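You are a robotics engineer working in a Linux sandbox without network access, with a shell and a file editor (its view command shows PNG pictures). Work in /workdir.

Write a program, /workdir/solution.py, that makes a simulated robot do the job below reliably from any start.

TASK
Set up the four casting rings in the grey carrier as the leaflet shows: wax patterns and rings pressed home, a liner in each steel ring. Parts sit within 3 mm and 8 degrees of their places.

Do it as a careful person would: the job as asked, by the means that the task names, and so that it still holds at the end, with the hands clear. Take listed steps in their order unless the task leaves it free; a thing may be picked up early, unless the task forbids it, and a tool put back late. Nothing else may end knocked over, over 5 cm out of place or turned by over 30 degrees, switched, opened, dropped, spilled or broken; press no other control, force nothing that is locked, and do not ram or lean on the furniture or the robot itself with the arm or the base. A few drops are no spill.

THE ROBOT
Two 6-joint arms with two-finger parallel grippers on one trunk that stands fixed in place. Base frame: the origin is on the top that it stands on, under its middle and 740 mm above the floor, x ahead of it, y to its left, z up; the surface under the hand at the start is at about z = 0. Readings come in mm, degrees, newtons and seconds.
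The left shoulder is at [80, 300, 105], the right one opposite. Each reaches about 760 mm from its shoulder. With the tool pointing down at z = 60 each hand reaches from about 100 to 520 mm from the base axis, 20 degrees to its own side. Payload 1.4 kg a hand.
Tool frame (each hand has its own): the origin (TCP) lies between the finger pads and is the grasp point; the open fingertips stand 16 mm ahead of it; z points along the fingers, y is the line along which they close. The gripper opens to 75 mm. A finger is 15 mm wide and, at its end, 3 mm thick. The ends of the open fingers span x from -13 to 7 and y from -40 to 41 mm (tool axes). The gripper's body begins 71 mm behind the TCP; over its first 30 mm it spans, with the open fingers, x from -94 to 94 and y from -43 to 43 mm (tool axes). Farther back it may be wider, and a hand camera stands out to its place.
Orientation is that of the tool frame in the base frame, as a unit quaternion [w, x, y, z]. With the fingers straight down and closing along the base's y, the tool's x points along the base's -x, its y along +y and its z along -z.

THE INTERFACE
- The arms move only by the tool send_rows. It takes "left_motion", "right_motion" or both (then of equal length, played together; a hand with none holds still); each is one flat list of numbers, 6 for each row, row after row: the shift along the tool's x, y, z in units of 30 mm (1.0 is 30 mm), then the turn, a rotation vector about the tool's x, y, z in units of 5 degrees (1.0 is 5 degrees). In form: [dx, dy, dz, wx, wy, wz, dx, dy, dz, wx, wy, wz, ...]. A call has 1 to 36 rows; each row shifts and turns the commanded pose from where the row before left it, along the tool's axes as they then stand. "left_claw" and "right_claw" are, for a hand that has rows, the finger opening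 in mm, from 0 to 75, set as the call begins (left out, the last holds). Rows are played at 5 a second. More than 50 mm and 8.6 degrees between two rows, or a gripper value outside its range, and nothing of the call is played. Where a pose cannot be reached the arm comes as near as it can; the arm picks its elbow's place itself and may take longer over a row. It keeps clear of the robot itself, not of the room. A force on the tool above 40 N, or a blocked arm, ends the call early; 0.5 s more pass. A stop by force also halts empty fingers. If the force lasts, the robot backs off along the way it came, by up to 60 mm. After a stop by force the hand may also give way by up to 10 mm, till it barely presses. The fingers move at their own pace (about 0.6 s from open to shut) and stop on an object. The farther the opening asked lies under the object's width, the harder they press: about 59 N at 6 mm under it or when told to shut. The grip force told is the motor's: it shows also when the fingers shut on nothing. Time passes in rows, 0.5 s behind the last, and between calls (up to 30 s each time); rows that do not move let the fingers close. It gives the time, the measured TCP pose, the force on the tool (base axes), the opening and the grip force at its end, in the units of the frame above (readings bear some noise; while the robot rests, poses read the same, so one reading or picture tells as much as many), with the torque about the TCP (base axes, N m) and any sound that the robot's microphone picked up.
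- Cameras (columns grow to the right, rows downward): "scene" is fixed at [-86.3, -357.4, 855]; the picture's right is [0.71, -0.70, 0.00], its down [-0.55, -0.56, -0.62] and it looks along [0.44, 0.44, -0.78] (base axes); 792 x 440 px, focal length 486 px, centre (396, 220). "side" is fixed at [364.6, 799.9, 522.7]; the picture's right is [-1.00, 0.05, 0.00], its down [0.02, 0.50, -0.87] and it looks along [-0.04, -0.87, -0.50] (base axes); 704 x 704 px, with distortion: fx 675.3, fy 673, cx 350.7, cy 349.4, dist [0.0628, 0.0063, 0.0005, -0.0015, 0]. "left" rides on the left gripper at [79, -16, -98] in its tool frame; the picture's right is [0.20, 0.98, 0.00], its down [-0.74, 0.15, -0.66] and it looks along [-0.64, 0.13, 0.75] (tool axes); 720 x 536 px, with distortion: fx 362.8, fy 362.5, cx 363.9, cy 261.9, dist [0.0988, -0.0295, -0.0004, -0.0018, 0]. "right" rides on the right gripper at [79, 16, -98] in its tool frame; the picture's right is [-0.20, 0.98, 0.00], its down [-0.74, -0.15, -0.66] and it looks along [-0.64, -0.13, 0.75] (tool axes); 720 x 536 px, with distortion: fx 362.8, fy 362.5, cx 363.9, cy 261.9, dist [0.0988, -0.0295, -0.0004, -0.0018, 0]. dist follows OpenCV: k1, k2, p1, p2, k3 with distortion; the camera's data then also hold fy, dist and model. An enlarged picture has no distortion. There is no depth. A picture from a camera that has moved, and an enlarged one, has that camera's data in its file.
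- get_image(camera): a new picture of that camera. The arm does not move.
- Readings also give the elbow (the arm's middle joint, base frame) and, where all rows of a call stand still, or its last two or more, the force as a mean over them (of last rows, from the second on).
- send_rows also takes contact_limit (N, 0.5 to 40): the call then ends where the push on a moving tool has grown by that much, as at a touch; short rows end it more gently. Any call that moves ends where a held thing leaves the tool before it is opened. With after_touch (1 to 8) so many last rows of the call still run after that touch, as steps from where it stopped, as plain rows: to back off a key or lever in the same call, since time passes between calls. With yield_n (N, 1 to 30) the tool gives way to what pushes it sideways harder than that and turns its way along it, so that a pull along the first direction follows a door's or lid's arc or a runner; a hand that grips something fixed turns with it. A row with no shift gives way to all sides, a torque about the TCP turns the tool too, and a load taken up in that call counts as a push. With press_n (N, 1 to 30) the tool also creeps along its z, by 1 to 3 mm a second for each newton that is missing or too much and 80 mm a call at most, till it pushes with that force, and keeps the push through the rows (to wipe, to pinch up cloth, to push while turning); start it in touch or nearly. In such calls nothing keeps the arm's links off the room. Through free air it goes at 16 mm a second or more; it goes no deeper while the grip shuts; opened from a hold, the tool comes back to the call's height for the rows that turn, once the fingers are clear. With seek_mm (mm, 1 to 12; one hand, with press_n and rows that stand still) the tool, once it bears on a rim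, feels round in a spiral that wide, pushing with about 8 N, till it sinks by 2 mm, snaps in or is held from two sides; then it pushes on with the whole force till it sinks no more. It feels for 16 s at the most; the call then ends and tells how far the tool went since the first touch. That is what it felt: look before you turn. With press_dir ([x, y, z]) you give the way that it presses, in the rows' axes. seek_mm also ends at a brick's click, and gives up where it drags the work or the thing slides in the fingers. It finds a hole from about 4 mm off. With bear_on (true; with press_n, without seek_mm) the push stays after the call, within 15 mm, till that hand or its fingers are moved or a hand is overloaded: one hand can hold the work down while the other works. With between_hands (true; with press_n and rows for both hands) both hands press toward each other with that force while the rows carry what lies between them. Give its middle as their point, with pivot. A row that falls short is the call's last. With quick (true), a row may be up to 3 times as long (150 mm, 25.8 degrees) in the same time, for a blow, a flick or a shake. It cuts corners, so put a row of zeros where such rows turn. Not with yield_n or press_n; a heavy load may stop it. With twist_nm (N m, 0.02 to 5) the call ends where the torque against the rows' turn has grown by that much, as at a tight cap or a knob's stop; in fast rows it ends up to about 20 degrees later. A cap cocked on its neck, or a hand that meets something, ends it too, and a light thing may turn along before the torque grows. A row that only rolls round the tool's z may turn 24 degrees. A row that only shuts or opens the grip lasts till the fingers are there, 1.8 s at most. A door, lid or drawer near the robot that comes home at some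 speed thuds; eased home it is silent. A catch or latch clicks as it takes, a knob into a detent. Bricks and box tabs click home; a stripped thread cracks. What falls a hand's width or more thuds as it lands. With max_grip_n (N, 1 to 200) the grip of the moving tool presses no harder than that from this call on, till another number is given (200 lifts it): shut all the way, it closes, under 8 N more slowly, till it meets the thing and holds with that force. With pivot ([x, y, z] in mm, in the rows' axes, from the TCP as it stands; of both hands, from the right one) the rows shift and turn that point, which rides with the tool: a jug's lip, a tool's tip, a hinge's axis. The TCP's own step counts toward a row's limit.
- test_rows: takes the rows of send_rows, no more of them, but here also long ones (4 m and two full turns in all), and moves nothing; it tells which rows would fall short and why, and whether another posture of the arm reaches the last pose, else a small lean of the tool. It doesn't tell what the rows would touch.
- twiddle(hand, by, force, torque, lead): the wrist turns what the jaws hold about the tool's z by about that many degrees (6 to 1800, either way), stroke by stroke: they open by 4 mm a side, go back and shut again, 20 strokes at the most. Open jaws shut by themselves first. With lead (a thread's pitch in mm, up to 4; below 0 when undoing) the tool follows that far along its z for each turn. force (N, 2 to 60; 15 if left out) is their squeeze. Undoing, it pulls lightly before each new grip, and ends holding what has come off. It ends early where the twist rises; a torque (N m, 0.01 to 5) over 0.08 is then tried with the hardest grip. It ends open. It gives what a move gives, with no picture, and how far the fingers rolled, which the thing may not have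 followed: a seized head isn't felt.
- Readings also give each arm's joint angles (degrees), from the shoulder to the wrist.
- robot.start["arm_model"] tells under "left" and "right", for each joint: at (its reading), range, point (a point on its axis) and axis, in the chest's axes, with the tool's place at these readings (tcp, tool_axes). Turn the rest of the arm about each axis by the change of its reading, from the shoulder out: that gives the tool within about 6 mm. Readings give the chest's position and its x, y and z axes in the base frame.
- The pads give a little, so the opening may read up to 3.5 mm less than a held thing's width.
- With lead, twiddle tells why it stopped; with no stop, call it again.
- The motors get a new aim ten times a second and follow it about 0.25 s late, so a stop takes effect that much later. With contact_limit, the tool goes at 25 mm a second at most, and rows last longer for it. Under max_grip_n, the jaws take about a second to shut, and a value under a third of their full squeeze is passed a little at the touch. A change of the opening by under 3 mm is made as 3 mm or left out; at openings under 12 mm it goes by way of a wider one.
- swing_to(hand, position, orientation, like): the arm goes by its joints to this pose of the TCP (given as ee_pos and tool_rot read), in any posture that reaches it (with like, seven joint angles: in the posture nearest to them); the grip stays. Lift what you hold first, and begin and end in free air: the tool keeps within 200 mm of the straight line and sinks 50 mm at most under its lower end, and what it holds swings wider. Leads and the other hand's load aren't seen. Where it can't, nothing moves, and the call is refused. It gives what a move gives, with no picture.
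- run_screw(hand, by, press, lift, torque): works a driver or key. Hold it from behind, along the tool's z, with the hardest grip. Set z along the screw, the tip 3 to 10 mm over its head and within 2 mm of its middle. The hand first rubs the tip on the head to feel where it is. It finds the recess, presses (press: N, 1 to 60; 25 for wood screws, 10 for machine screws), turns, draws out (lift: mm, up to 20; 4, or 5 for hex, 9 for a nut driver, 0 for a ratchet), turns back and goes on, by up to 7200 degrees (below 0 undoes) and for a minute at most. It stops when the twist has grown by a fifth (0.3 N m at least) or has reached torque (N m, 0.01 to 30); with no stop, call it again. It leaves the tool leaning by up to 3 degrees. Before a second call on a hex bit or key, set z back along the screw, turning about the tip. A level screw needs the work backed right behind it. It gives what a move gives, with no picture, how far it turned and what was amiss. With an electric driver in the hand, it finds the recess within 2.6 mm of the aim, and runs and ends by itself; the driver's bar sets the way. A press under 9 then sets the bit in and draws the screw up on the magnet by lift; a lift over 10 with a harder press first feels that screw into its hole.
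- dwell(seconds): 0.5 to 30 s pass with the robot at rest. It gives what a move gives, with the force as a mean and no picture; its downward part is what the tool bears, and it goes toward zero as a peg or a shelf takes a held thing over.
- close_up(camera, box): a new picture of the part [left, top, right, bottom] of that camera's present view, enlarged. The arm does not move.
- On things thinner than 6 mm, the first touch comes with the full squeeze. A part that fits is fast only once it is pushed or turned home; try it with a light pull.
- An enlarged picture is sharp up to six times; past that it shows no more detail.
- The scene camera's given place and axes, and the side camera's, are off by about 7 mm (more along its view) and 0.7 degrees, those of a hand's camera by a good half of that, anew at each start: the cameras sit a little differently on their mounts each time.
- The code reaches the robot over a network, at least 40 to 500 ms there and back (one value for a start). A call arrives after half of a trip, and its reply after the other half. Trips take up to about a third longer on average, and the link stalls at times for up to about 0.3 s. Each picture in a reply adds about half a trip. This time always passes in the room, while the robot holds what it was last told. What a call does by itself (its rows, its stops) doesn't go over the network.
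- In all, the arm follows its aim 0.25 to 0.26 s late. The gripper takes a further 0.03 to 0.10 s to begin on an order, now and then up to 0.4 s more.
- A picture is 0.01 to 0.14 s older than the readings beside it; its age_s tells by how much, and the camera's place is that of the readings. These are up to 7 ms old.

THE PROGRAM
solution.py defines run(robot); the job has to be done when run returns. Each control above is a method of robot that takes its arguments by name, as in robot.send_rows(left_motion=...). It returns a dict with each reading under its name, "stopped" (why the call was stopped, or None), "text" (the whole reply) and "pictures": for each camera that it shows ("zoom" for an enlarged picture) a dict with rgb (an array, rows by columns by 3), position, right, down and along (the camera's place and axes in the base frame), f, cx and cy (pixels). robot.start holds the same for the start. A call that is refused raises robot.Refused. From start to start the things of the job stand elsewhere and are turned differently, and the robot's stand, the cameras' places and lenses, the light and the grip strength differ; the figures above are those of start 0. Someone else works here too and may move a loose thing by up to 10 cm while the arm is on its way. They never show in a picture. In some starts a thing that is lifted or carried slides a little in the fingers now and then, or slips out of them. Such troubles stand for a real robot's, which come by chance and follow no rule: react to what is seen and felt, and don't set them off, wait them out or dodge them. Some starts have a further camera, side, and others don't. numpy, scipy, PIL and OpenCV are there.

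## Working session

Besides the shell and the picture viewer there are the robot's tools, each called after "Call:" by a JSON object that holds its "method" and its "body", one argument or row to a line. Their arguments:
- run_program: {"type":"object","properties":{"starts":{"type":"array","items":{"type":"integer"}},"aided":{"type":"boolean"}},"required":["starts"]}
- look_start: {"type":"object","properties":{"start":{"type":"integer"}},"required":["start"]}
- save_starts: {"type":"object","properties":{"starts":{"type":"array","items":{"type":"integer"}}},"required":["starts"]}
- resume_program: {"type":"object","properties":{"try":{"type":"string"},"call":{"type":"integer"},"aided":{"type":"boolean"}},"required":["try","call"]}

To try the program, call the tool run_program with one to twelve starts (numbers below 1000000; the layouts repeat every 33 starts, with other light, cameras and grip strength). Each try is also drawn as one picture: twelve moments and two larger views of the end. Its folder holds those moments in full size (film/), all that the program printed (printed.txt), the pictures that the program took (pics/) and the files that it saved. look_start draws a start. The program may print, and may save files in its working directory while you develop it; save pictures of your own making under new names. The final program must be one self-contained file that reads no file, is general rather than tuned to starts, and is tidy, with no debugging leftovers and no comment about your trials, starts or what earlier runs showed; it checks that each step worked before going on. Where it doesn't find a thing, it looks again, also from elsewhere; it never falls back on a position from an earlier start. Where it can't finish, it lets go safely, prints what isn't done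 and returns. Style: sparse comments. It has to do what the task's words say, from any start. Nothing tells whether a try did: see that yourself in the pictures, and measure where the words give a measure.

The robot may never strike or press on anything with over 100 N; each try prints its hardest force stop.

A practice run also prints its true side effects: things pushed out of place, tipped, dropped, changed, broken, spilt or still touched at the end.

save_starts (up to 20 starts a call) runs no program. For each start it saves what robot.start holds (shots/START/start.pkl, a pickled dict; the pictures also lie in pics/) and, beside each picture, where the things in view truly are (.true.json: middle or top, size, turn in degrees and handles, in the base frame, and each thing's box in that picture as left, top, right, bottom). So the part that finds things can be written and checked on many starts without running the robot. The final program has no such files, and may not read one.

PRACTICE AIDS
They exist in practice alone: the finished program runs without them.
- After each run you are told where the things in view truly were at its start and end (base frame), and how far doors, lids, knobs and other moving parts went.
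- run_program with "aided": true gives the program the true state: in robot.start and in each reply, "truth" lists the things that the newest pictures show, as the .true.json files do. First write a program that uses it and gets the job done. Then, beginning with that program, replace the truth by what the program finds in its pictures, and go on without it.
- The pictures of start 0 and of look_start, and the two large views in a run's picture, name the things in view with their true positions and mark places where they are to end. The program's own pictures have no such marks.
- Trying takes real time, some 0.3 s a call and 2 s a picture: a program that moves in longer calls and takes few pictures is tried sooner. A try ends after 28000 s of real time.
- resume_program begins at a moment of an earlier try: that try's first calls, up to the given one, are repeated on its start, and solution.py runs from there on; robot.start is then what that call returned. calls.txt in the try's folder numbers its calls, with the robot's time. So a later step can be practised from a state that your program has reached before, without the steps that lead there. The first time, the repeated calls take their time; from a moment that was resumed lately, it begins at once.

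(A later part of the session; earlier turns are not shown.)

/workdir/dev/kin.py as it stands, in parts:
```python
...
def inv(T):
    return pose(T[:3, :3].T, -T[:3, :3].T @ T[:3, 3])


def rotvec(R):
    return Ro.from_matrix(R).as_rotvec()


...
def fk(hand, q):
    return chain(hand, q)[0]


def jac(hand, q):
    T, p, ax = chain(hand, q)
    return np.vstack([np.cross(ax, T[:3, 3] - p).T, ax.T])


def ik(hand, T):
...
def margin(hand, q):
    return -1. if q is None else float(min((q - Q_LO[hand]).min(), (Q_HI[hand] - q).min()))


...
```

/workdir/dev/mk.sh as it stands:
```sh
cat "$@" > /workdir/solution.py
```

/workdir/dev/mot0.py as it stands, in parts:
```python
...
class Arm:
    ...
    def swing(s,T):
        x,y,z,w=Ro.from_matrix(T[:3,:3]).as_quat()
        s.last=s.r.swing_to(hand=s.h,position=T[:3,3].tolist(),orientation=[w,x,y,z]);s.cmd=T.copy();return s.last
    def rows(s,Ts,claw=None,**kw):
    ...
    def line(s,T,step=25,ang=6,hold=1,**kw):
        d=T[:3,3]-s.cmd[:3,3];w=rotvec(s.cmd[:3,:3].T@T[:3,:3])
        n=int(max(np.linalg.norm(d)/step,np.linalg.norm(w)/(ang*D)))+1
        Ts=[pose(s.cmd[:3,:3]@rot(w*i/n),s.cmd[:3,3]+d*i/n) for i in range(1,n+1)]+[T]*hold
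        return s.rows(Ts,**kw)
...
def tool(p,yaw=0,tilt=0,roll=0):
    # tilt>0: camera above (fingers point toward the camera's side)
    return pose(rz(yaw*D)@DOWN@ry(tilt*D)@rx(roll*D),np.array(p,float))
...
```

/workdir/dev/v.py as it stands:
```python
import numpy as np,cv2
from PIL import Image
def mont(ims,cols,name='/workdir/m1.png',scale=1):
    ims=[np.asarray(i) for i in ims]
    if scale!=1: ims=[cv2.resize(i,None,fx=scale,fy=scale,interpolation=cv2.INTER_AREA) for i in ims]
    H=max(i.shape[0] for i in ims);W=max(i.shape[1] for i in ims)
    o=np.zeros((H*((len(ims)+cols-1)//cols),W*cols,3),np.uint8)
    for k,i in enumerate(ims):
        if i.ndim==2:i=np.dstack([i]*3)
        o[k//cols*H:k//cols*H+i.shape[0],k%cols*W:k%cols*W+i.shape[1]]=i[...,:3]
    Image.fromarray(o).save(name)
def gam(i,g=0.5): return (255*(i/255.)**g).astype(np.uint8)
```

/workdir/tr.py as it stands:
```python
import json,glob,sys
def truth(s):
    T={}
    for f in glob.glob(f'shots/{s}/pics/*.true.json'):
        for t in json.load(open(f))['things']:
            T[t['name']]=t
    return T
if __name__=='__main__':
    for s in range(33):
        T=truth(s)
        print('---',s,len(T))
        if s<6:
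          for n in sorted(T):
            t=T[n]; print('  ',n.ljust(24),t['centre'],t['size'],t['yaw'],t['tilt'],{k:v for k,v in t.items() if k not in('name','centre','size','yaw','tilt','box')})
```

View /workdir/m1.png

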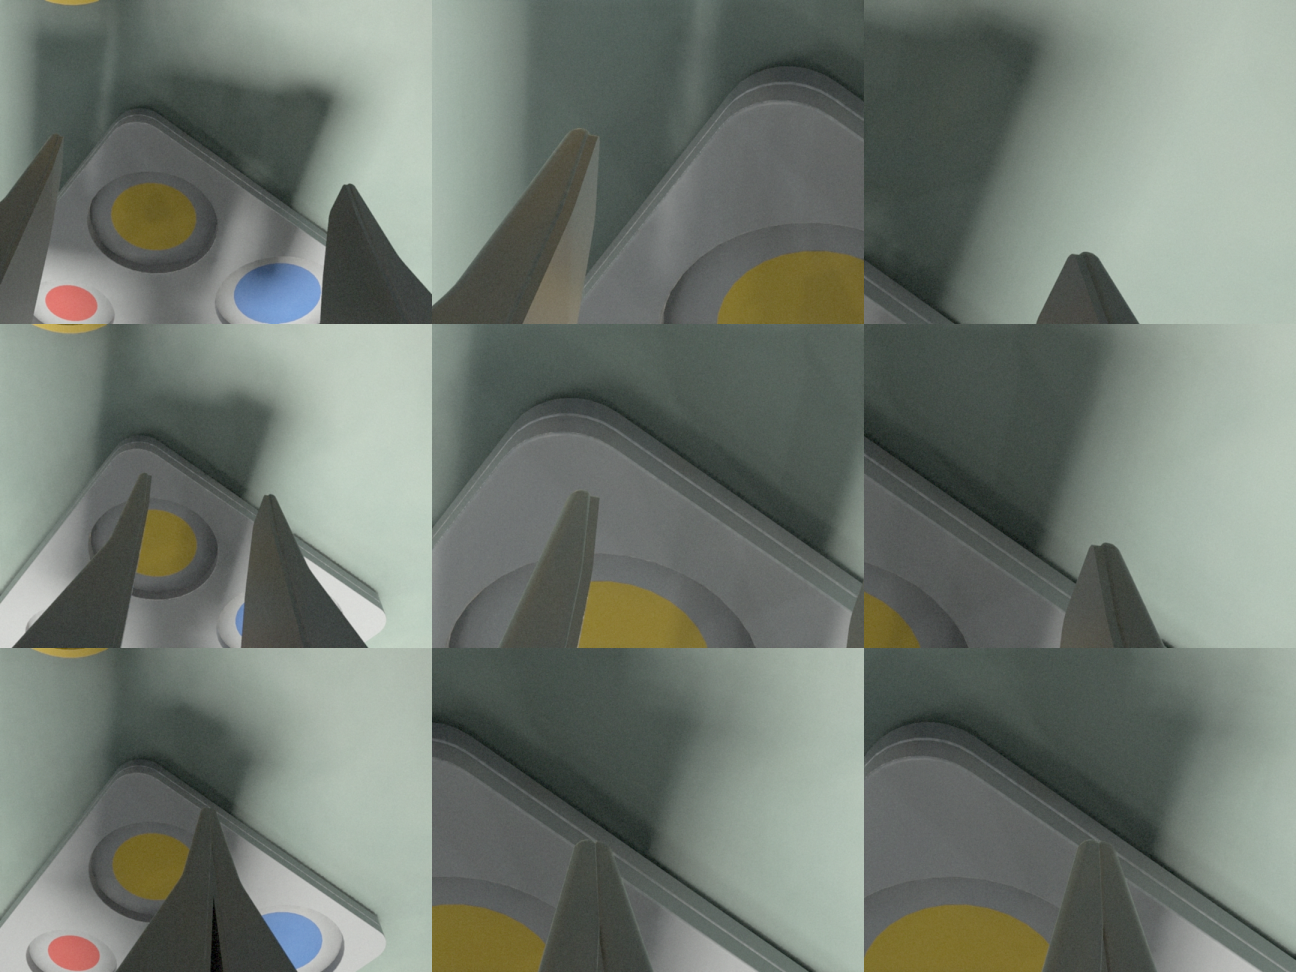

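View /workdir/m2.png

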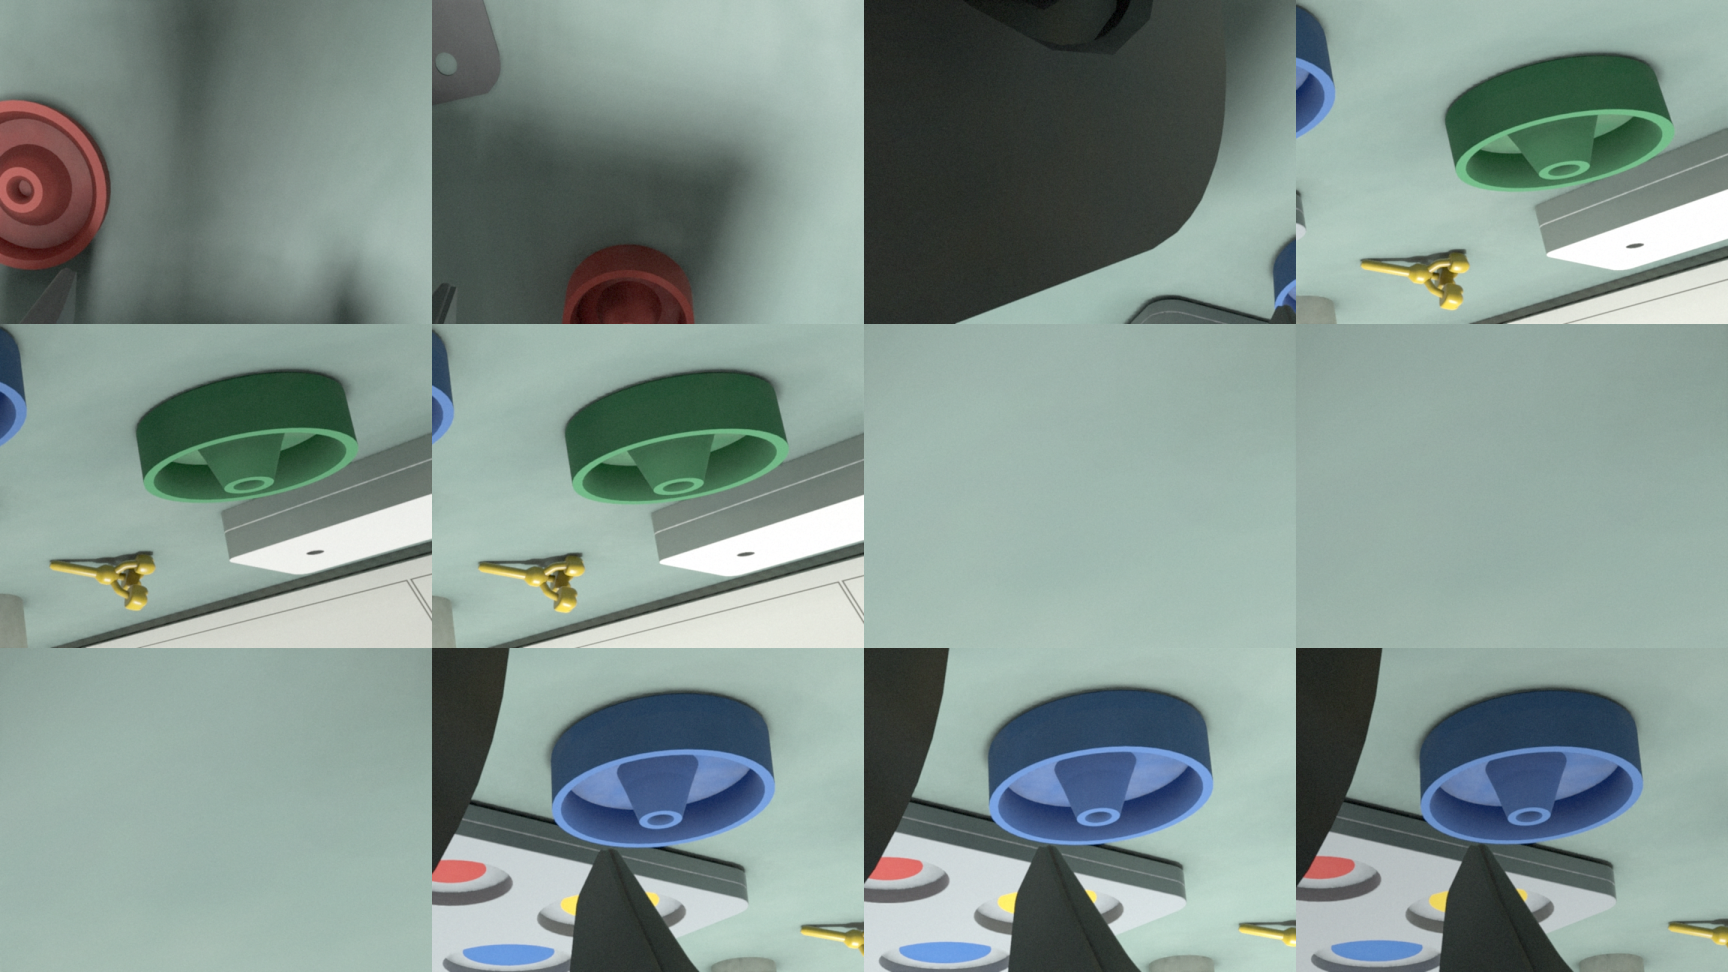

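```bash
cd /workdir/dev; cat > t5.py <<'E'
from v import *
import pickle
ims=[]
for s in (1,2,3,5,6,7,8,9,10,11,12,13):
    d=pickle.load(open(f'../shots/{s}/start.pkl','rb'))
    i=d['pictures']['scene']['rgb'];ims.append(cv2.resize(i,(600,int(600*i.shape[0]/i.shape[1])),interpolation=cv2.INTER_AREA))
mont(ims,3)
print(d['pictures']['left'].keys())
E
python3 t5.py; cd ..; python3 -c "
from tr import *
import collections
c=collections.defaultdict(list)
for s in range(33):
    for n,t in truth(s).items(): c[n].append(t['centre']+t['size'])
import numpy as np
for n,v in c.items():
    v=np.array(v);print(n,len(v),v.min(0),v.max(0))
"
```

```text
dict_keys(['position', 'right', 'down', 'along', 'f', 'cx', 'cy', 'fy', 'dist', 'model', 'age_s', 'rgb'])
ring carrier 33 [207. -16.   7. 150. 146.  14.] [348. 449.   7. 150. 146.  14.]
red sprue base 33 [67. 17. 11. 43. 43. 22.] [499. 720.  11.  43.  43.  22.]
small ring liner 33 [ 100. -268.   25.   29.   29.   50.] [488. 295.  25.  29.  29.  50.]
green sprue base 33 [94. -1. 11. 49. 49. 22.] [576. 596.  11.  49.  49.  22.]
yellow sprue base 33 [-1. 25. 11. 54. 54. 22.] [520. 604.  11.  54.  54.  22.]
blue sprue base 33 [  34. -146.   11.   59.   59.   22.] [434. 702.  11.  59.  59.  22.]
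large ring liner 33 [  80. -288.   25.   45.   45.   50.] [526. 139.  25.  45.  45.  50.]
red wax pattern 32 [ 164. -108.    4.    9.   10.   36.] [540. 607.   4.   9.  10.  36.]
small steel ring 33 [  78. -285.   17.   34.   34.   54.] [488. 216.  17.  34.  34.  54.]
green wax pattern 32 [ 130. -117.    4.   20.   10.   36.] [559. 653.   4.  20.  10.  36.]
green silicone ring 33 [ 100. -291.   20.   40.   40.   54.] [474. 298.  20.  40.  40.  54.]
yellow wax pattern 33 [  73. -122.    6.   21.   22.   36.] [559. 670.   6.  21.  22.  36.]
yellow silicone ring 33 [  28. -277.   27.   45.   45.   54.] [530. 277.  27.  45.  45.  54.]
blue wax pattern 33 [ 137. -145.    7.   28.   26.   36.] [596. 582.  18.  28.  26.  36.]
large steel ring 33 [  47. -270.   27.   50.   50.   54.] [460. 368.  27.  50.  50.  54.]
green post 18 [ 392. -338.   53.   14.   26.   94.] [ 442. -288.   53.   14.   26.   94.]
articulator frame 2 [ 307. -275.   11.  122.  145.   21.] [ 307. -275.   11.  122.  145.   21.]
red post 3 [ 442. -290.   53.   14.   26.   94.] [ 442. -290.   53.   14.   26.   94.]
incisal pin 9 [ 389. -337.   49.   14.   14.   86.] [ 439. -187.   49.   14.   14.   86.]
green upper model 1 [ 343. -245.   14.   62.   54.   28.] [ 343. -245.   14.   62.   54.   28.]
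upper arm 1 [ 376. -390.    8.  112.  127.   16.] [ 376. -390.    8.  112.  127.   16.]
leaflet 1 [ 558. -325.  133.  420.  193.  265.] [ 558. -325.  133.  420.  193.  265.]
```

View /workdir/m1.png

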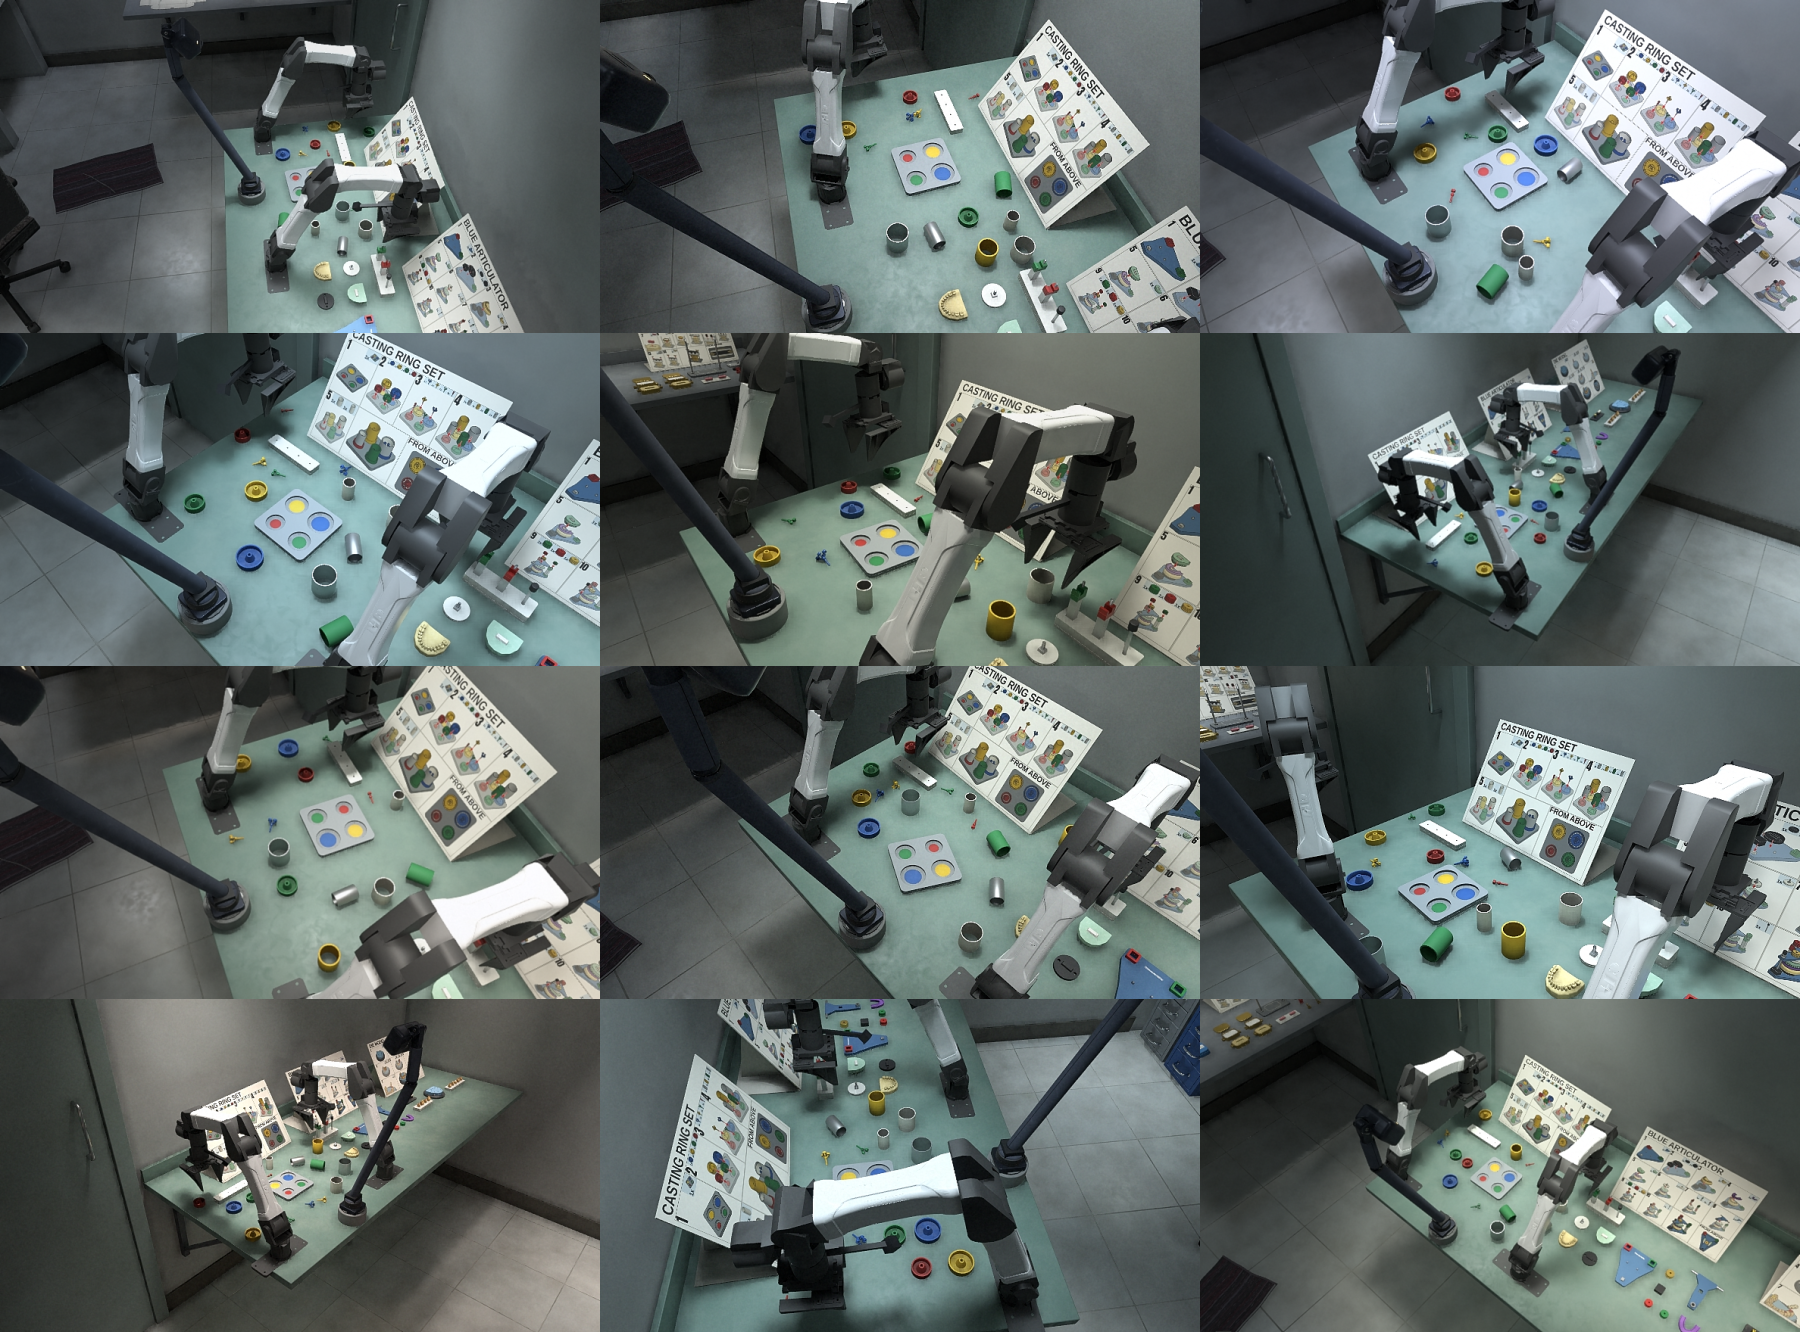

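```bash
cd /workdir; python3 -c "
from tr import *
for s in range(33):
    T=truth(s)
    for n,t in T.items():
        if 'wax' in n and (t['centre'][2]>8 or t['tilt'] not in (87,77,72)): print(s,n,t)
    print(s,[ (c,T[c+' wax pattern']['tilt']) for c in ('red','green','yellow','blue') if c+' wax pattern' in T and T[c+' wax pattern']['tilt'] not in (87,77,72)], end=' ')
"; ls shots/0/pics; cat shots/0/pics/000_left.true.json | head -c 1500
```

```text
0 [] 1 [] 2 red wax pattern {'name': 'red wax pattern', 'centre': [517.0, 526.0, 4.0], 'size': [9.0, 10.0, 36.0], 'yaw': -94.0, 'tilt': 88, 'foot_top_z': [-2.0, 10.0]}
2 [('red', 88)] 3 [] 4 [] 5 red wax pattern {'name': 'red wax pattern', 'centre': [540.0, 325.0, 4.0], 'size': [9.0, 10.0, 36.0], 'yaw': 41.0, 'tilt': 88, 'foot_top_z': [-2.0, 10.0], 'box': [360, 271, 394, 293]}
5 [('red', 88)] 6 [] 7 [] 8 red wax pattern {'name': 'red wax pattern', 'centre': [440.0, 152.0, 4.0], 'size': [9.0, 10.0, 36.0], 'yaw': -25.0, 'tilt': 88, 'foot_top_z': [-2.0, 10.0], 'box': [85, 127, 158, 161]}
8 [('red', 88)] 9 [] 10 [] 11 [] 12 [] 13 [] 14 [] 15 [] 16 [] 17 [] 18 [] 19 [] 20 [] 21 [] 22 [] 23 [] 24 [] 25 blue wax pattern {'name': 'blue wax pattern', 'centre': [438.0, 564.0, 18.0], 'size': [28.0, 26.0, 36.0], 'yaw': -166.0, 'tilt': 114, 'foot_top_z': [-4.0, 39.0], 'box': [243, 380, 286, 412]}
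25 [('blue', 114)] 26 [] 27 [] 28 [] 29 [] 30 red wax pattern {'name': 'red wax pattern', 'centre': [378.0, 314.0, 4.0], 'size': [9.0, 10.0, 36.0], 'yaw': 68.0, 'tilt': 88, 'foot_top_z': [-2.0, 10.0]}
30 [('red', 88)] 31 red wax pattern {'name': 'red wax pattern', 'centre': [389.0, 248.0, 4.0], 'size': [9.0, 10.0, 36.0], 'yaw': 51.0, 'tilt': 88, 'foot_top_z': [-2.0, 10.0], 'box': [279, 47, 320, 113]}
31 [('red', 88)] 32 [] 000_left.json
000_left.png
000_left.true.json
000_right.json
000_right.png
000_right.true.json
000_scene.json
000_scene.png
000_scene.true.json
000_side.json
000_side.png
000_side.true.json
{"time_s": 0.0, "things": [{"name": "ring carrier", "centre": [255.0, 19.0, 7.0], "size": [150.0, 146.0, 14.0], "yaw": -95.0, "tilt": 0, "foot_top_z": [0.0, 14.0]}, {"name": "red sprue base", "centre": [139.0, 183.0, 11.0], "size": [43.0, 43.0, 22.0], "yaw": 15.0, "tilt": 0, "foot_top_z": [0.0, 22.0]}, {"name": "small ring liner", "centre": [411.0, -13.0, 25.0], "size": [29.0, 29.0, 50.0], "yaw": -34.0, "tilt": 0, "foot_top_z": [0.0, 50.0]}, {"name": "green sprue base", "centre": [348.0, 161.0, 11.0], "size": [49.0, 49.0, 22.0], "yaw": -32.0, "tilt": 0, "foot_top_z": [0.0, 22.0], "box": [77, -23, 166, -1]}, {"name": "yellow sprue base", "centre": [270.0, 302.0, 11.0], "size": [54.0, 54.0, 22.0], "yaw": 79.0, "tilt": 0, "foot_top_z": [0.0, 22.0]}, {"name": "blue sprue base", "centre": [249.0, 145.0, 11.0], "size": [59.0, 59.0, 22.0], "yaw": -90.0, "tilt": 0, "foot_top_z": [0.0, 22.0]}, {"name": "large ring liner", "centre": [410.0, -181.0, 25.0], "size": [45.0, 45.0, 50.0], "yaw": -113.0, "tilt": 0, "foot_top_z": [0.0, 50.0]}, {"name": "red wax pattern", "centre": [361.0, 310.0, 4.0], "size": [9.0, 10.0, 36.0], "yaw": -158.0, "tilt": 87, "foot_top_z": [-2.0, 10.0], "box":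 [399, 35, 466, 80]}, {"name": "small steel ring", "centre": [183.0, -115.0, 17.0], "size": [34.0, 34.0, 54.0], "yaw": -75.0, "tilt": 90, "foot_top_z": [0.0, 34.0]}, {"name": "green wax pattern", "centre": [554.0, 286.0, 4.0], "size": [20.0, 10.0, 36.0], "yaw": 41.0, "tilt": 87, "foot_top_z": [-3.0, 11.0], "bo
```

```bash
cd /workdir/dev; cat > e.py <<'E'

def run(robot):
    h='left';A=Arm(robot,h)
    P=np.array([t['centre'][:2]+[max(t['size'][:2])/2] for t in robot.start['truth']])
    c=[(x,y) for x in range(280,370,10) for y in range(180,400,10)]
    xy=max(c,key=lambda p:(np.linalg.norm(P[:,:2]-p,axis=1)-P[:,2]).min())
    log=[]
    def play(tag,qs,**kw):
        r=A.rows([fk(h,q) for q in qs],**kw);log.append((tag,qs[-1].copy(),A.q,r))
    A.swing(tool([*xy,110],0,0));A.line(tool([*xy,70],0,0),hold=3,claw=0)
    q0=ik(h,A.cmd);rng=np.random.default_rng(0)
    for amp in (1.5,2.5):
      for j in (0,2,3,4,5):
        for k in range(6):
            e=np.eye(6)[j]*D;g=q0+e*(k//2)*.13
            play(('ilc',amp,j),[g-e*amp*(1.4 if j else .7),g-e*amp*(1.4 if j else .7),g,g])
    for j in (3,4,5,0):
        e=np.eye(6)[j]*D
        play(('pre',j),[q0-e*2.5,q0-e*2.5,q0,q0])
        for k in range(1,10):play(('creep',j),[q0+e*k*.12])
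        play(('post',j),[q0,q0])
    A.line(tool([*xy,45],0,0),hold=2);q0=ik(h,A.cmd);e=np.eye(6)[1]*D
    for k in range(1,9):play(('down',),[q0+e*k]*3)
    qc=A.q;J=jac(h,qc);K=np.array([80,80,80,10,10,10.])
    for F in (2,5,10,15,20,25,30,20,10,0):
        play(('press',F),[qc+J[2]/1000*-F/K]*3)
        if A.last['stopped']:break
    A.line(tool([*xy,90],0,0))
    pickle.dump(log,open('out.pkl','wb'))
E
sh mk.sh kin.py body.py mot0.py e.py
```

```text
(no output)
```

Call:
{"method": "run_program", "body": {
  "starts": [5,13],
  "aided": true
}}

```text
start 5: the program ran to its end; ended at 170 s after 126 calls; force stops 0; side effects: none; picture: runs/012_start5/film.png
truly, at the start (base frame, mm): ring carrier middle [276.0, 19.0, 7.0], turned -89.0 degrees; red sprue base middle [379.0, 331.0, 11.0], turned -153.0 degrees; small ring liner middle [422.0, -3.0, 25.0], turned -76.0 degrees; green sprue base middle [146.0, 233.0, 11.0], turned 78.0 degrees; yellow sprue base middle [273.0, 158.0, 11.0], turned 23.0 degrees; blue sprue base middle [138.0, 28.0, 11.0], turned -112.0 degrees; large ring liner middle [432.0, -139.0, 25.0], turned -165.0 degrees; red wax pattern middle [540.0, 325.0, 4.0], turned 41.0 degrees; small steel ring middle [310.0, -115.0, 17.0], turned 146.0 degrees; green wax pattern middle [353.0, 163.0, 4.0], turned -157.0 degrees; green silicone ring middle [142.0, -216.0, 20.0], turned 16.0 degrees; yellow wax pattern middle [343.0, 226.0, 6.0], turned -120.0 degrees; yellow silicone ring middle [349.0, -225.0, 27.0], turned -26.0 degrees; blue wax pattern middle [485.0, 54.0, 7.0], turned -103.0 degrees; large steel ring middle [199.0, -130.0, 27.0], turned -51.0 degrees; green post middle [442.0, -338.0, 53.0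], turned -90.0 degrees
truly, at the end (base frame, mm): ring carrier middle [276.0, 19.0, 7.0], turned -89.0 degrees; red sprue base middle [379.0, 331.0, 11.0], turned -153.0 degrees; small ring liner middle [422.0, -3.0, 25.0], turned -76.0 degrees; green sprue base middle [146.0, 233.0, 11.0], turned 78.0 degrees; yellow sprue base middle [273.0, 158.0, 11.0], turned 23.0 degrees; blue sprue base middle [138.0, 28.0, 11.0], turned -112.0 degrees; large ring liner middle [432.0, -139.0, 25.0], turned -165.0 degrees; red wax pattern middle [540.0, 325.0, 4.0], turned 41.0 degrees; small steel ring middle [310.0, -115.0, 17.0], turned 146.0 degrees; green wax pattern middle [353.0, 163.0, 4.0], turned -157.0 degrees; green silicone ring middle [142.0, -216.0, 20.0], turned 16.0 degrees; yellow wax pattern middle [343.0, 226.0, 6.0], turned -120.0 degrees; yellow silicone ring middle [349.0, -225.0, 27.0], turned -26.0 degrees; blue wax pattern middle [485.0, 54.0, 7.0], turned -103.0 degrees; large steel ring middle [199.0, -130.0, 27.0], turned -51.0 degrees; green post middle [442.0, -338.0, 53.0], turned -90.0 degrees

start 13: the program ran to its end; ended at 154 s after 126 calls; force stops 0; side effects: none; picture: runs/012_start13/film.png
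truly, at the start (base frame, mm): ring carrier middle [299.0, 10.0, 7.0], turned -90.0 degrees; red sprue base middle [279.0, 143.0, 11.0], turned 5.0 degrees; small ring liner middle [367.0, -158.0, 25.0], turned -159.0 degrees; green sprue base middle [281.0, 207.0, 11.0], turned 95.0 degrees; yellow sprue base middle [520.0, 262.0, 11.0], turned -177.0 degrees; blue sprue base middle [172.0, 133.0, 11.0], turned -87.0 degrees; large ring liner middle [352.0, -251.0, 25.0], turned -112.0 degrees; red wax pattern middle [438.0, -46.0, 4.0], turned -93.0 degrees; small steel ring middle [239.0, -260.0, 17.0], turned -7.0 degrees; green wax pattern middle [152.0, -13.0, 4.0], turned 45.0 degrees; green silicone ring middle [199.0, -129.0, 20.0], turned 163.0 degrees; yellow wax pattern middle [346.0, 324.0, 6.0], turned 151.0 degrees; yellow silicone ring middle [434.0, 23.0, 27.0], turned 87.0 degrees; blue wax pattern middle [284.0, 290.0, 7.0], turned 146.0 degrees; large steel ring middle [118.0, -150.0, 27.0], turned 37.0 degrees; green post middle [442.0, -338.0, 53.0], turned -90.0 degrees
truly, at the end (base frame, mm): ring carrier middle [299.0, 10.0, 7.0], turned -90.0 degrees; red sprue base middle [279.0, 143.0, 11.0], turned 5.0 degrees; small ring liner middle [367.0, -158.0, 25.0], turned -159.0 degrees; green sprue base middle [281.0, 207.0, 11.0], turned 95.0 degrees; yellow sprue base middle [520.0, 262.0, 11.0], turned -177.0 degrees; blue sprue base middle [172.0, 133.0, 11.0], turned -87.0 degrees; large ring liner middle [352.0, -251.0, 25.0], turned -112.0 degrees; red wax pattern middle [438.0, -46.0, 4.0], turned -93.0 degrees; small steel ring middle [239.0, -260.0, 17.0], turned -7.0 degrees; green wax pattern middle [152.0, -13.0, 4.0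], turned 45.0 degrees; green silicone ring middle [199.0, -129.0, 20.0], turned 163.0 degrees; yellow wax pattern middle [346.0, 324.0, 6.0], turned 151.0 degrees; yellow silicone ring middle [434.0, 23.0, 27.0], turned 87.0 degrees; blue wax pattern middle [284.0, 290.0, 7.0], turned 146.0 degrees; large steel ring middle [118.0, -150.0, 27.0], turned 37.0 degrees; green post middle [442.0, -338.0, 53.0], turned -90.0 degrees
```

```bash
cd /workdir/dev; cat > t5.py <<'E'
exec(open('kin.py').read());import pickle
np.set_printoptions(precision=2,suppress=True,linewidth=170)
for s in (5,13):
    L=pickle.load(open(f'../runs/012_start{s}/out.pkl','rb'));print(s)
    for amp in (1.5,2.5):
        for j in (0,2,3,4,5):
            E=np.array([(c-q)/D for t,c,q,r in L if t==('ilc',amp,j)]);print('ilc',amp,j,E[:,j],'others move',np.ptp(np.delete(E,j,1),axis=0).max().round(2))
    for j in (3,4,5,0):
        E=np.array([q/D for t,c,q,r in L if t in (('pre',j),('creep',j))]);print('creep',j,E[:,j]-E[0,j])
    for t,c,q,r in L:
        if t[0] in('down','press'):
            J=jac('left',q);J[:3]/=1000;w=np.r_[r['left_ft_force'],r['left_torque']]
            print(t,np.array(r['left_ee_pos']),'e',(c-q)/D,'F',w[:3],'tau',J.T@w)
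print(L[-2][3]['text'])
E
python3 t5.py
```

```text
5
ilc 1.5 0 [0.36 0.38 0.51 0.46 0.58 0.55] others move 0.18
ilc 1.5 2 [0.75 0.76 0.87 0.84 0.81 0.8 ] others move 0.18
ilc 1.5 3 [0.18 0.43 0.48 0.48 0.64 0.64] others move 0.18
ilc 1.5 4 [0.58 0.69 0.82 0.78 0.92 0.92] others move 0.17
ilc 1.5 5 [0.78 0.91 1.15 1.16 1.09 1.18] others move 0.11
ilc 2.5 0 [0.31 0.2  0.35 0.2  0.24 0.28] others move 0.1
ilc 2.5 2 [0.59 0.71 0.78 0.76 0.57 0.44] others move 0.14
ilc 2.5 3 [1.42 1.54 1.45 1.45 1.31 1.61] others move 0.13
ilc 2.5 4 [0.96 1.39 1.38 1.38 1.14 1.36] others move 0.33
ilc 2.5 5 [1.23 1.28 1.17 1.21 1.09 1.29] others move 0.41
creep 3 [ 0.   -0.   -0.    0.28  0.28  0.28  0.28  0.33  0.44  0.44]
creep 4 [ 0.   -0.   -0.    0.04  0.14  0.18  0.18  0.4   0.44  0.65]
creep 5 [0.   0.38 0.5  0.5  0.7  0.7  1.08 1.08 1.08 1.08]
creep 0 [0.   0.02 0.12 0.14 0.58 0.58 0.67 0.67 1.04 1.05]
('down',) [278.4 391.1  48.2] e [-0.48  1.06  0.64 -1.14  0.21  0.25] F [-1.1  1.5  3.7] tau [ 0.43 -0.61 -0.39  0.45  0.35 -0.06]
('down',) [277.4 390.5  44.6] e [-0.47  1.22  0.53 -1.06  0.27  0.24] F [-0.3  0.   2.5] tau [ 0.02 -0.41 -0.28  0.29  0.05 -0.01]
('down',) [276.3 390.   40.1] e [-0.46  0.86  0.68 -1.19  0.29  0.24] F [0.  0.6 3.2] tau [ 0.12 -0.58 -0.54  0.24  0.11 -0.03]
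('down',) [275.3 389.7  37.4] e [-0.46  1.18  0.63 -1.18  0.28  0.24] F [0.5 0.  3.6] tau [-0.07 -0.69 -0.7   0.19  0.03 -0.03]
('down',) [273.7 389.   32.3] e [-0.47  0.71  0.71 -1.28  0.37  0.37] F [0.3 0.4 1.5] tau [ 0.05 -0.22 -0.27  0.12  0.05 -0.03]
('down',) [272.7 388.6  29.2] e [-0.47  0.97  0.61 -1.18  0.36  0.26] F [-0.6  1.2  2.9] tau [ 0.29 -0.47 -0.29  0.36  0.19 -0.07]
('down',) [270.9 388.   25.6] e [-0.51  1.21  0.39 -1.06  0.42  0.31] F [0.1 0.4 3.4] tau [ 0.04 -0.59 -0.48  0.32  0.07 -0.05]
('down',) [270.5 387.9  22. ] e [-0.49  1.27  0.4  -0.86  0.4   0.4 ] F [0.1 1.4 3.6] tau [ 0.27 -0.7  -0.66  0.22  0.22 -0.08]
('press', 2) [270.3 388.1  21.9] e [-0.13  0.27  0.22 -0.83 -0.05 -0.  ] F [-0.6 -0.3  1.5] tau [-0.02 -0.21  0.04  0.31 -0.02  0.  ]
('press', 5) [272.8 388.9  20.8] e [-0.12  0.66  0.55 -1.36 -0.3  -0.17] F [-0.1 -0.5  2.5] tau [-0.07 -0.36 -0.16  0.38 -0.01  0.06]
('press', 10) [278.  390.8  16.1] e [-0.15  1.19  0.6  -1.24 -0.66 -0.21] F [ 0.5 -0.9  4. ] tau [-0.22 -0.74 -0.57  0.35 -0.07  0.07]
('press', 15) [281.7 392.    9.8] e [-0.09  1.09  0.77 -1.43 -1.06 -0.21] F [0.  0.6 3.2] tau [ 0.18 -0.61 -0.48  0.26  0.26  0.04]
('press', 20) [284.8 392.2   2.5] e [-0.12  1.04  0.64 -1.37 -1.11 -0.23] F [0.1 0.8 2.3] tau [ 0.22 -0.44 -0.4   0.15  0.27  0.03]
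('press', 25) [288.8 392.8  -3.5] e [-0.16  1.13  0.7  -1.4  -1.18 -0.37] F [-0.3 -0.2  2.6] tau [ 0.01 -0.43 -0.18  0.34  0.16  0.05]
('press', 30) [293.6 393.   -9.5] e [-0.12  1.06  0.96 -1.49 -1.15 -0.47] F [0.9 0.  3.2] tau [-0.06 -0.72 -0.72  0.08  0.07  0.03]
('press', 20) [288.  391.1  -8.5] e [-0.2  -0.43 -0.23  1.28 -0.27 -0.25] F [ 0.8 -0.1 -1.5] tau [-0.07  0.16 -0.13 -0.35 -0.04  0.03]
('press', 10) [274.7 386.9  -1.4] e [-0.14 -1.01 -1.49  1.76  0.23 -0.16] F [-0.5 -0.2 -3.3] tau [ 0.04  0.66  0.59 -0.2  -0.13  0.03]
('press', 0) [267.7 384.4  11.2] e [-0.16 -1.24 -1.47  1.75  1.   -0.11] F [ 0.   0.  -3.8] tau [ 0.04  0.66  0.44 -0.4  -0.11  0.02]
13
ilc 1.5 0 [0.26 0.22 0.34 0.3  0.41 0.4 ] others move 0.23
ilc 1.5 2 [0.65 0.72 0.75 0.92 0.98 1.  ] others move 0.26
ilc 1.5 3 [0.39 0.68 0.84 0.86 0.99 0.92] others move 0.15
ilc 1.5 4 [0.62 0.84 0.97 0.93 1.06 1.06] others move 0.19
ilc 1.5 5 [0.71 0.88 0.91 1.11 1.04 1.05] others move 0.11
ilc 2.5 0 [0.23 0.2  0.12 0.37 0.31 0.24] others move 0.15
ilc 2.5 2 [0.45 0.67 0.44 0.74 0.88 1.05] others move 0.15
ilc 2.5 3 [1.04 0.89 1.42 1.46 0.81 0.79] others move 0.59
ilc 2.5 4 [1.21 1.32 1.19 1.08 1.18 1.07] others move 0.16
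ilc 2.5 5 [0.98 1.35 1.32 1.17 1.24 1.07] others move 0.18
creep 3 [ 0.   -0.    0.11  0.11  0.17  0.24  0.31  0.4   0.43  1.06]
creep 4 [ 0.   -0.   -0.   -0.    0.58  0.58  0.58  0.58  0.58  1.05]
creep 5 [0.   0.02 0.02 0.56 0.68 0.68 0.67 0.78 1.09 1.18]
creep 0 [0.   0.23 0.42 0.42 0.59 0.72 0.87 1.   1.   1.14]
('down',) [279.4 391.5  47.2] e [-0.38  1.16  0.36 -0.51  0.    0.04] F [0.1 1.1 2.7] tau [ 0.28 -0.52 -0.59  0.09  0.22  0.  ]
('down',) [277.6 391.1  42.8] e [-0.46  1.06  0.27 -0.57  0.06  0.12] F [-1.5  0.4  2.1] tau [ 0.23 -0.29  0.1   0.48  0.19 -0.01]
('down',) [276.7 390.4  38.5] e [-0.34  1.06  0.15 -0.38 -0.02 -0.01] F [-0.4 -0.5  0.9] tau [-0.01 -0.08  0.09  0.25 -0.03  0.08]
('down',) [275.6 389.9  35.7] e [-0.34  1.27  0.17 -0.48  0.04  0.11] F [0.4 0.7 2.5] tau [ 0.12 -0.47 -0.55  0.09  0.11 -0.02]
('down',) [274.5 389.5  31.9] e [-0.28  1.3   0.12 -0.41 -0.04  0.05] F [-1.5  0.3  1.9] tau [ 0.27 -0.21  0.2   0.51  0.16  0.06]
('down',) [272.  388.8  26.1] e [-0.33  0.71  0.11 -0.51 -0.02  0.1 ] F [-1.8 -0.1  2. ] tau [ 0.16 -0.23  0.31  0.59  0.14  0.03]
('down',) [271.5 388.9  24.4] e [-0.37  1.19  0.17 -0.52 -0.06  0.03] F [-0.9 -0.2  2.7] tau [ 0.09 -0.41 -0.04  0.48  0.06  0.06]
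('down',) [269.5 388.2  19.6] e [-0.37  0.89  0.13 -0.53 -0.05  0.13] F [-1.3 -0.3  2.2] tau [ 0.09 -0.27  0.19  0.54  0.04  0.06]
('press', 2) [269.6 388.5  19.6] e [-0.05  0.38  0.16 -0.71 -0.23 -0.2 ] F [-0.7 -0.3  0.4] tau [-0.02  0.07  0.29  0.29  0.02 -0.  ]
('press', 5) [274.2 390.3  17.9] e [-0.17  0.76  0.5  -0.75 -0.33 -0.1 ] F [0.4 0.5 1.5] tau [ 0.08 -0.28 -0.34  0.06  0.04 -0.01]
('press', 10) [278.  391.7  11.7] e [-0.22  1.18  0.22 -0.48 -0.69 -0.11] F [-0.8  0.1  1.9] tau [ 0.16 -0.27  0.02  0.36  0.15  0.06]
('press', 15) [282.1 392.7   5.6] e [-0.14  1.12  0.41 -0.67 -1.09 -0.24] F [-0.7  0.3  2.7] tau [ 0.17 -0.43 -0.13  0.4   0.25  0.04]
('press', 20) [285.8 392.4  -1.4] e [-0.13  1.17  0.26 -0.56 -0.98 -0.28] F [-1.1 -0.6  2.2] tau [-0.01 -0.26  0.19  0.52  0.07  0.05]
('press', 25) [290.2 393.2  -7. ] e [-0.05  1.04  0.63 -0.91 -1.27 -0.31] F [-0.5  0.7  2.3] tau [ 0.26 -0.4  -0.19  0.28  0.28  0.03]
('press', 30) [292.5 392.9 -14.1] e [-0.14  1.27  0.18 -0.68 -1.17 -0.27] F [-0.1  0.   2.3] tau [ 0.08 -0.43 -0.25  0.22  0.11  0.08]
('press', 20) [284.2 390.4 -11.7] e [-0.15 -0.11 -0.93  1.35 -0.45 -0.13] F [-0.1 -1.7 -0.7] tau [-0.33  0.14  0.26  0.02 -0.24  0.11]
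('press', 10) [272.1 386.7  -5.1] e [-0.14 -1.46 -1.47  1.48  0.18 -0.01] F [ 0.9 -1.  -3.7] tau [-0.26  0.65  0.27 -0.45 -0.24  0.06]
('press', 0) [265.  384.9   9.8] e [-0.26 -1.06 -1.53  1.41  0.91 -0.01] F [ 0.5 -0.1 -3.8] tau [-0.04  0.62  0.29 -0.5  -0.16  0.  ]
clock: 151.7
left_ee_pos: [272.1, 386.7, -5.1]
left_tool_rot: [-0.058, -0.003, 0.998, -0.029]
left_ft_force: [0.9, -1.0, -3.7]
left_mean force: [0.29, -0.05, -3.7]
left_torque: [0.03, -0.06, 0.03]
left_width: 0.0
left_grip_force: 43.1
left_joint angles: [-19.3, 14.5, 0.0, 120.8, 52.0, 89.1, -18.9]
left_elbow: [141.0, 329.0, 361.0]
right_ee_pos: [400.1, -291.8, 122.4]
right_tool_rot: [-0.003, 0.004, 1.0, 0.011]
right_ft_force: [0.3, -0.2, 0.0]
right_mean force: [-0.09, 0.22, -0.11]
right_torque: [0.04, 0.01, -0.04]
right_width: 75.0
right_grip_force: 0.0
right_joint angles: [0.6, 25.6, 0.0, 73.8, 81.0, 88.8, 1.1]
right_elbow: [194.1, -298.9, 343.1]
left joints allow a turn about the tool's z of: [100.0, -140.0]
chest position: [-0.1, 0.1, 105.0]
chest axes: [[1.0, 0.0, 0.0], [0.0, 1.0, 0.0], [0.0, 0.0, 1.0]]
```

```bash
cd /workdir/dev; cat > e.py <<'E'

def run(robot):
    h='left';A=Arm(robot,h)
    P=np.array([t['centre'][:2]+[max(t['size'][:2])/2] for t in robot.start['truth']])
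    c=[(x,y) for x in range(260,330,10) for y in range(250,330,10)]
    xy=max(c,key=lambda p:(np.linalg.norm(P[:,:2]-p,axis=1)-P[:,2]).min())
    log=[]
    def play(tag,qs,**kw):
        r=A.rows([fk(h,q) for q in qs],**kw);log.append((tag,qs[-1].copy(),A.q,r))
    A.swing(tool([*xy,110],0,0));A.line(tool([*xy,70],0,0),hold=3,claw=0)
    A.line(tool([*xy,45],0,0),hold=2);q0=ik(h,A.cmd);e=np.eye(6)[1]*D
    for k in range(1,16):
        play(('down',),[q0+e*k]*3)
        if log[-1][1][1]-A.q[1]>2*D:break
    qc=A.q;J=jac(h,qc);K=np.array([80,80,80,10,10,10.])
    for F in (2,5,10,15,20,25,30,20,10,0):
        play(('press',F),[qc+J[2]/1000*-F/K]*4)
        if A.last['stopped']:break
    A.line(tool([*xy,90],0,0))
    A.swing(tool([380,300,130],0,0))
    rng=np.random.default_rng(0);tests=[]
    for k in range(260):
        az=rng.uniform(-140,140) if k%2 else 0
        z=rng.uniform(15,130);yaw=rng.uniform(-120,120);tilt=rng.uniform(-50,40)
        G=[tool([60+r*np.cos(az*D),300+r*np.sin(az*D),z],az+yaw,tilt) for r in np.arange(330,50,-10)]
        Q=[ik(h,g) for g in G];ok=[margin(h,q)>0 for q in Q]
        if sum(ok)<5:continue
        i0=ok.index(True);n=(ok[i0:]+[False]).index(False);Q=Q[i0:i0+n]
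        qa=ik(h,A.cmd);Q=[qa+(Q[0]-qa)*t/8 for t in range(1,8)]+Q
        T=[A.cmd]+[fk(h,q) for q in Q];m=[]
        for a,b in zip(T,T[1:]):
            X=inv(a)@b;m+=list(X[:3,3]/30)+list(rotvec(X[:3,:3])/(5*D))
        try:tests.append((Q,robot.test_rows(left_motion=[float(v) for v in m])['text']))
        except robot.Refused as x:tests.append((Q,'REFUSED '+str(x)))
    pickle.dump((log,tests),open('out.pkl','wb'))
E
sh mk.sh kin.py body.py mot0.py e.py
```

```text
(no output)
```

Call:
{"method": "run_program", "body": {
  "starts": [5],
  "aided": true
}}

```text
start 5: the program ran to its end; ended at 102 s after 271 calls; force stops 0; side effects: none; picture: runs/013_start5/film.png
truly, at the start (base frame, mm): ring carrier middle [276.0, 19.0, 7.0], turned -89.0 degrees; red sprue base middle [379.0, 331.0, 11.0], turned -153.0 degrees; small ring liner middle [422.0, -3.0, 25.0], turned -76.0 degrees; green sprue base middle [146.0, 233.0, 11.0], turned 78.0 degrees; yellow sprue base middle [273.0, 158.0, 11.0], turned 23.0 degrees; blue sprue base middle [138.0, 28.0, 11.0], turned -112.0 degrees; large ring liner middle [432.0, -139.0, 25.0], turned -165.0 degrees; red wax pattern middle [540.0, 325.0, 4.0], turned 41.0 degrees; small steel ring middle [310.0, -115.0, 17.0], turned 146.0 degrees; green wax pattern middle [353.0, 163.0, 4.0], turned -157.0 degrees; green silicone ring middle [142.0, -216.0, 20.0], turned 16.0 degrees; yellow wax pattern middle [343.0, 226.0, 6.0], turned -120.0 degrees; yellow silicone ring middle [349.0, -225.0, 27.0], turned -26.0 degrees; blue wax pattern middle [485.0, 54.0, 7.0], turned -103.0 degrees; large steel ring middle [199.0, -130.0, 27.0], turned -51.0 degrees; green post middle [442.0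, -338.0, 53.0], turned -90.0 degrees
truly, at the end (base frame, mm): ring carrier middle [276.0, 19.0, 7.0], turned -89.0 degrees; red sprue base middle [379.0, 331.0, 11.0], turned -153.0 degrees; small ring liner middle [422.0, -3.0, 25.0], turned -76.0 degrees; green sprue base middle [146.0, 233.0, 11.0], turned 78.0 degrees; yellow sprue base middle [273.0, 158.0, 11.0], turned 23.0 degrees; blue sprue base middle [138.0, 28.0, 11.0], turned -112.0 degrees; large ring liner middle [432.0, -139.0, 25.0], turned -165.0 degrees; red wax pattern middle [540.0, 325.0, 4.0], turned 41.0 degrees; small steel ring middle [310.0, -115.0, 17.0], turned 146.0 degrees; green wax pattern middle [353.0, 163.0, 4.0], turned -157.0 degrees; green silicone ring middle [142.0, -216.0, 20.0], turned 16.0 degrees; yellow wax pattern middle [343.0, 226.0, 6.0], turned -120.0 degrees; yellow silicone ring middle [349.0, -225.0, 27.0], turned -26.0 degrees; blue wax pattern middle [485.0, 54.0, 7.0], turned -103.0 degrees; large steel ring middle [199.0, -130.0, 27.0], turned -51.0 degrees; green post middle [442.0, -338.0, 53.0], turned -90.0 degrees
```

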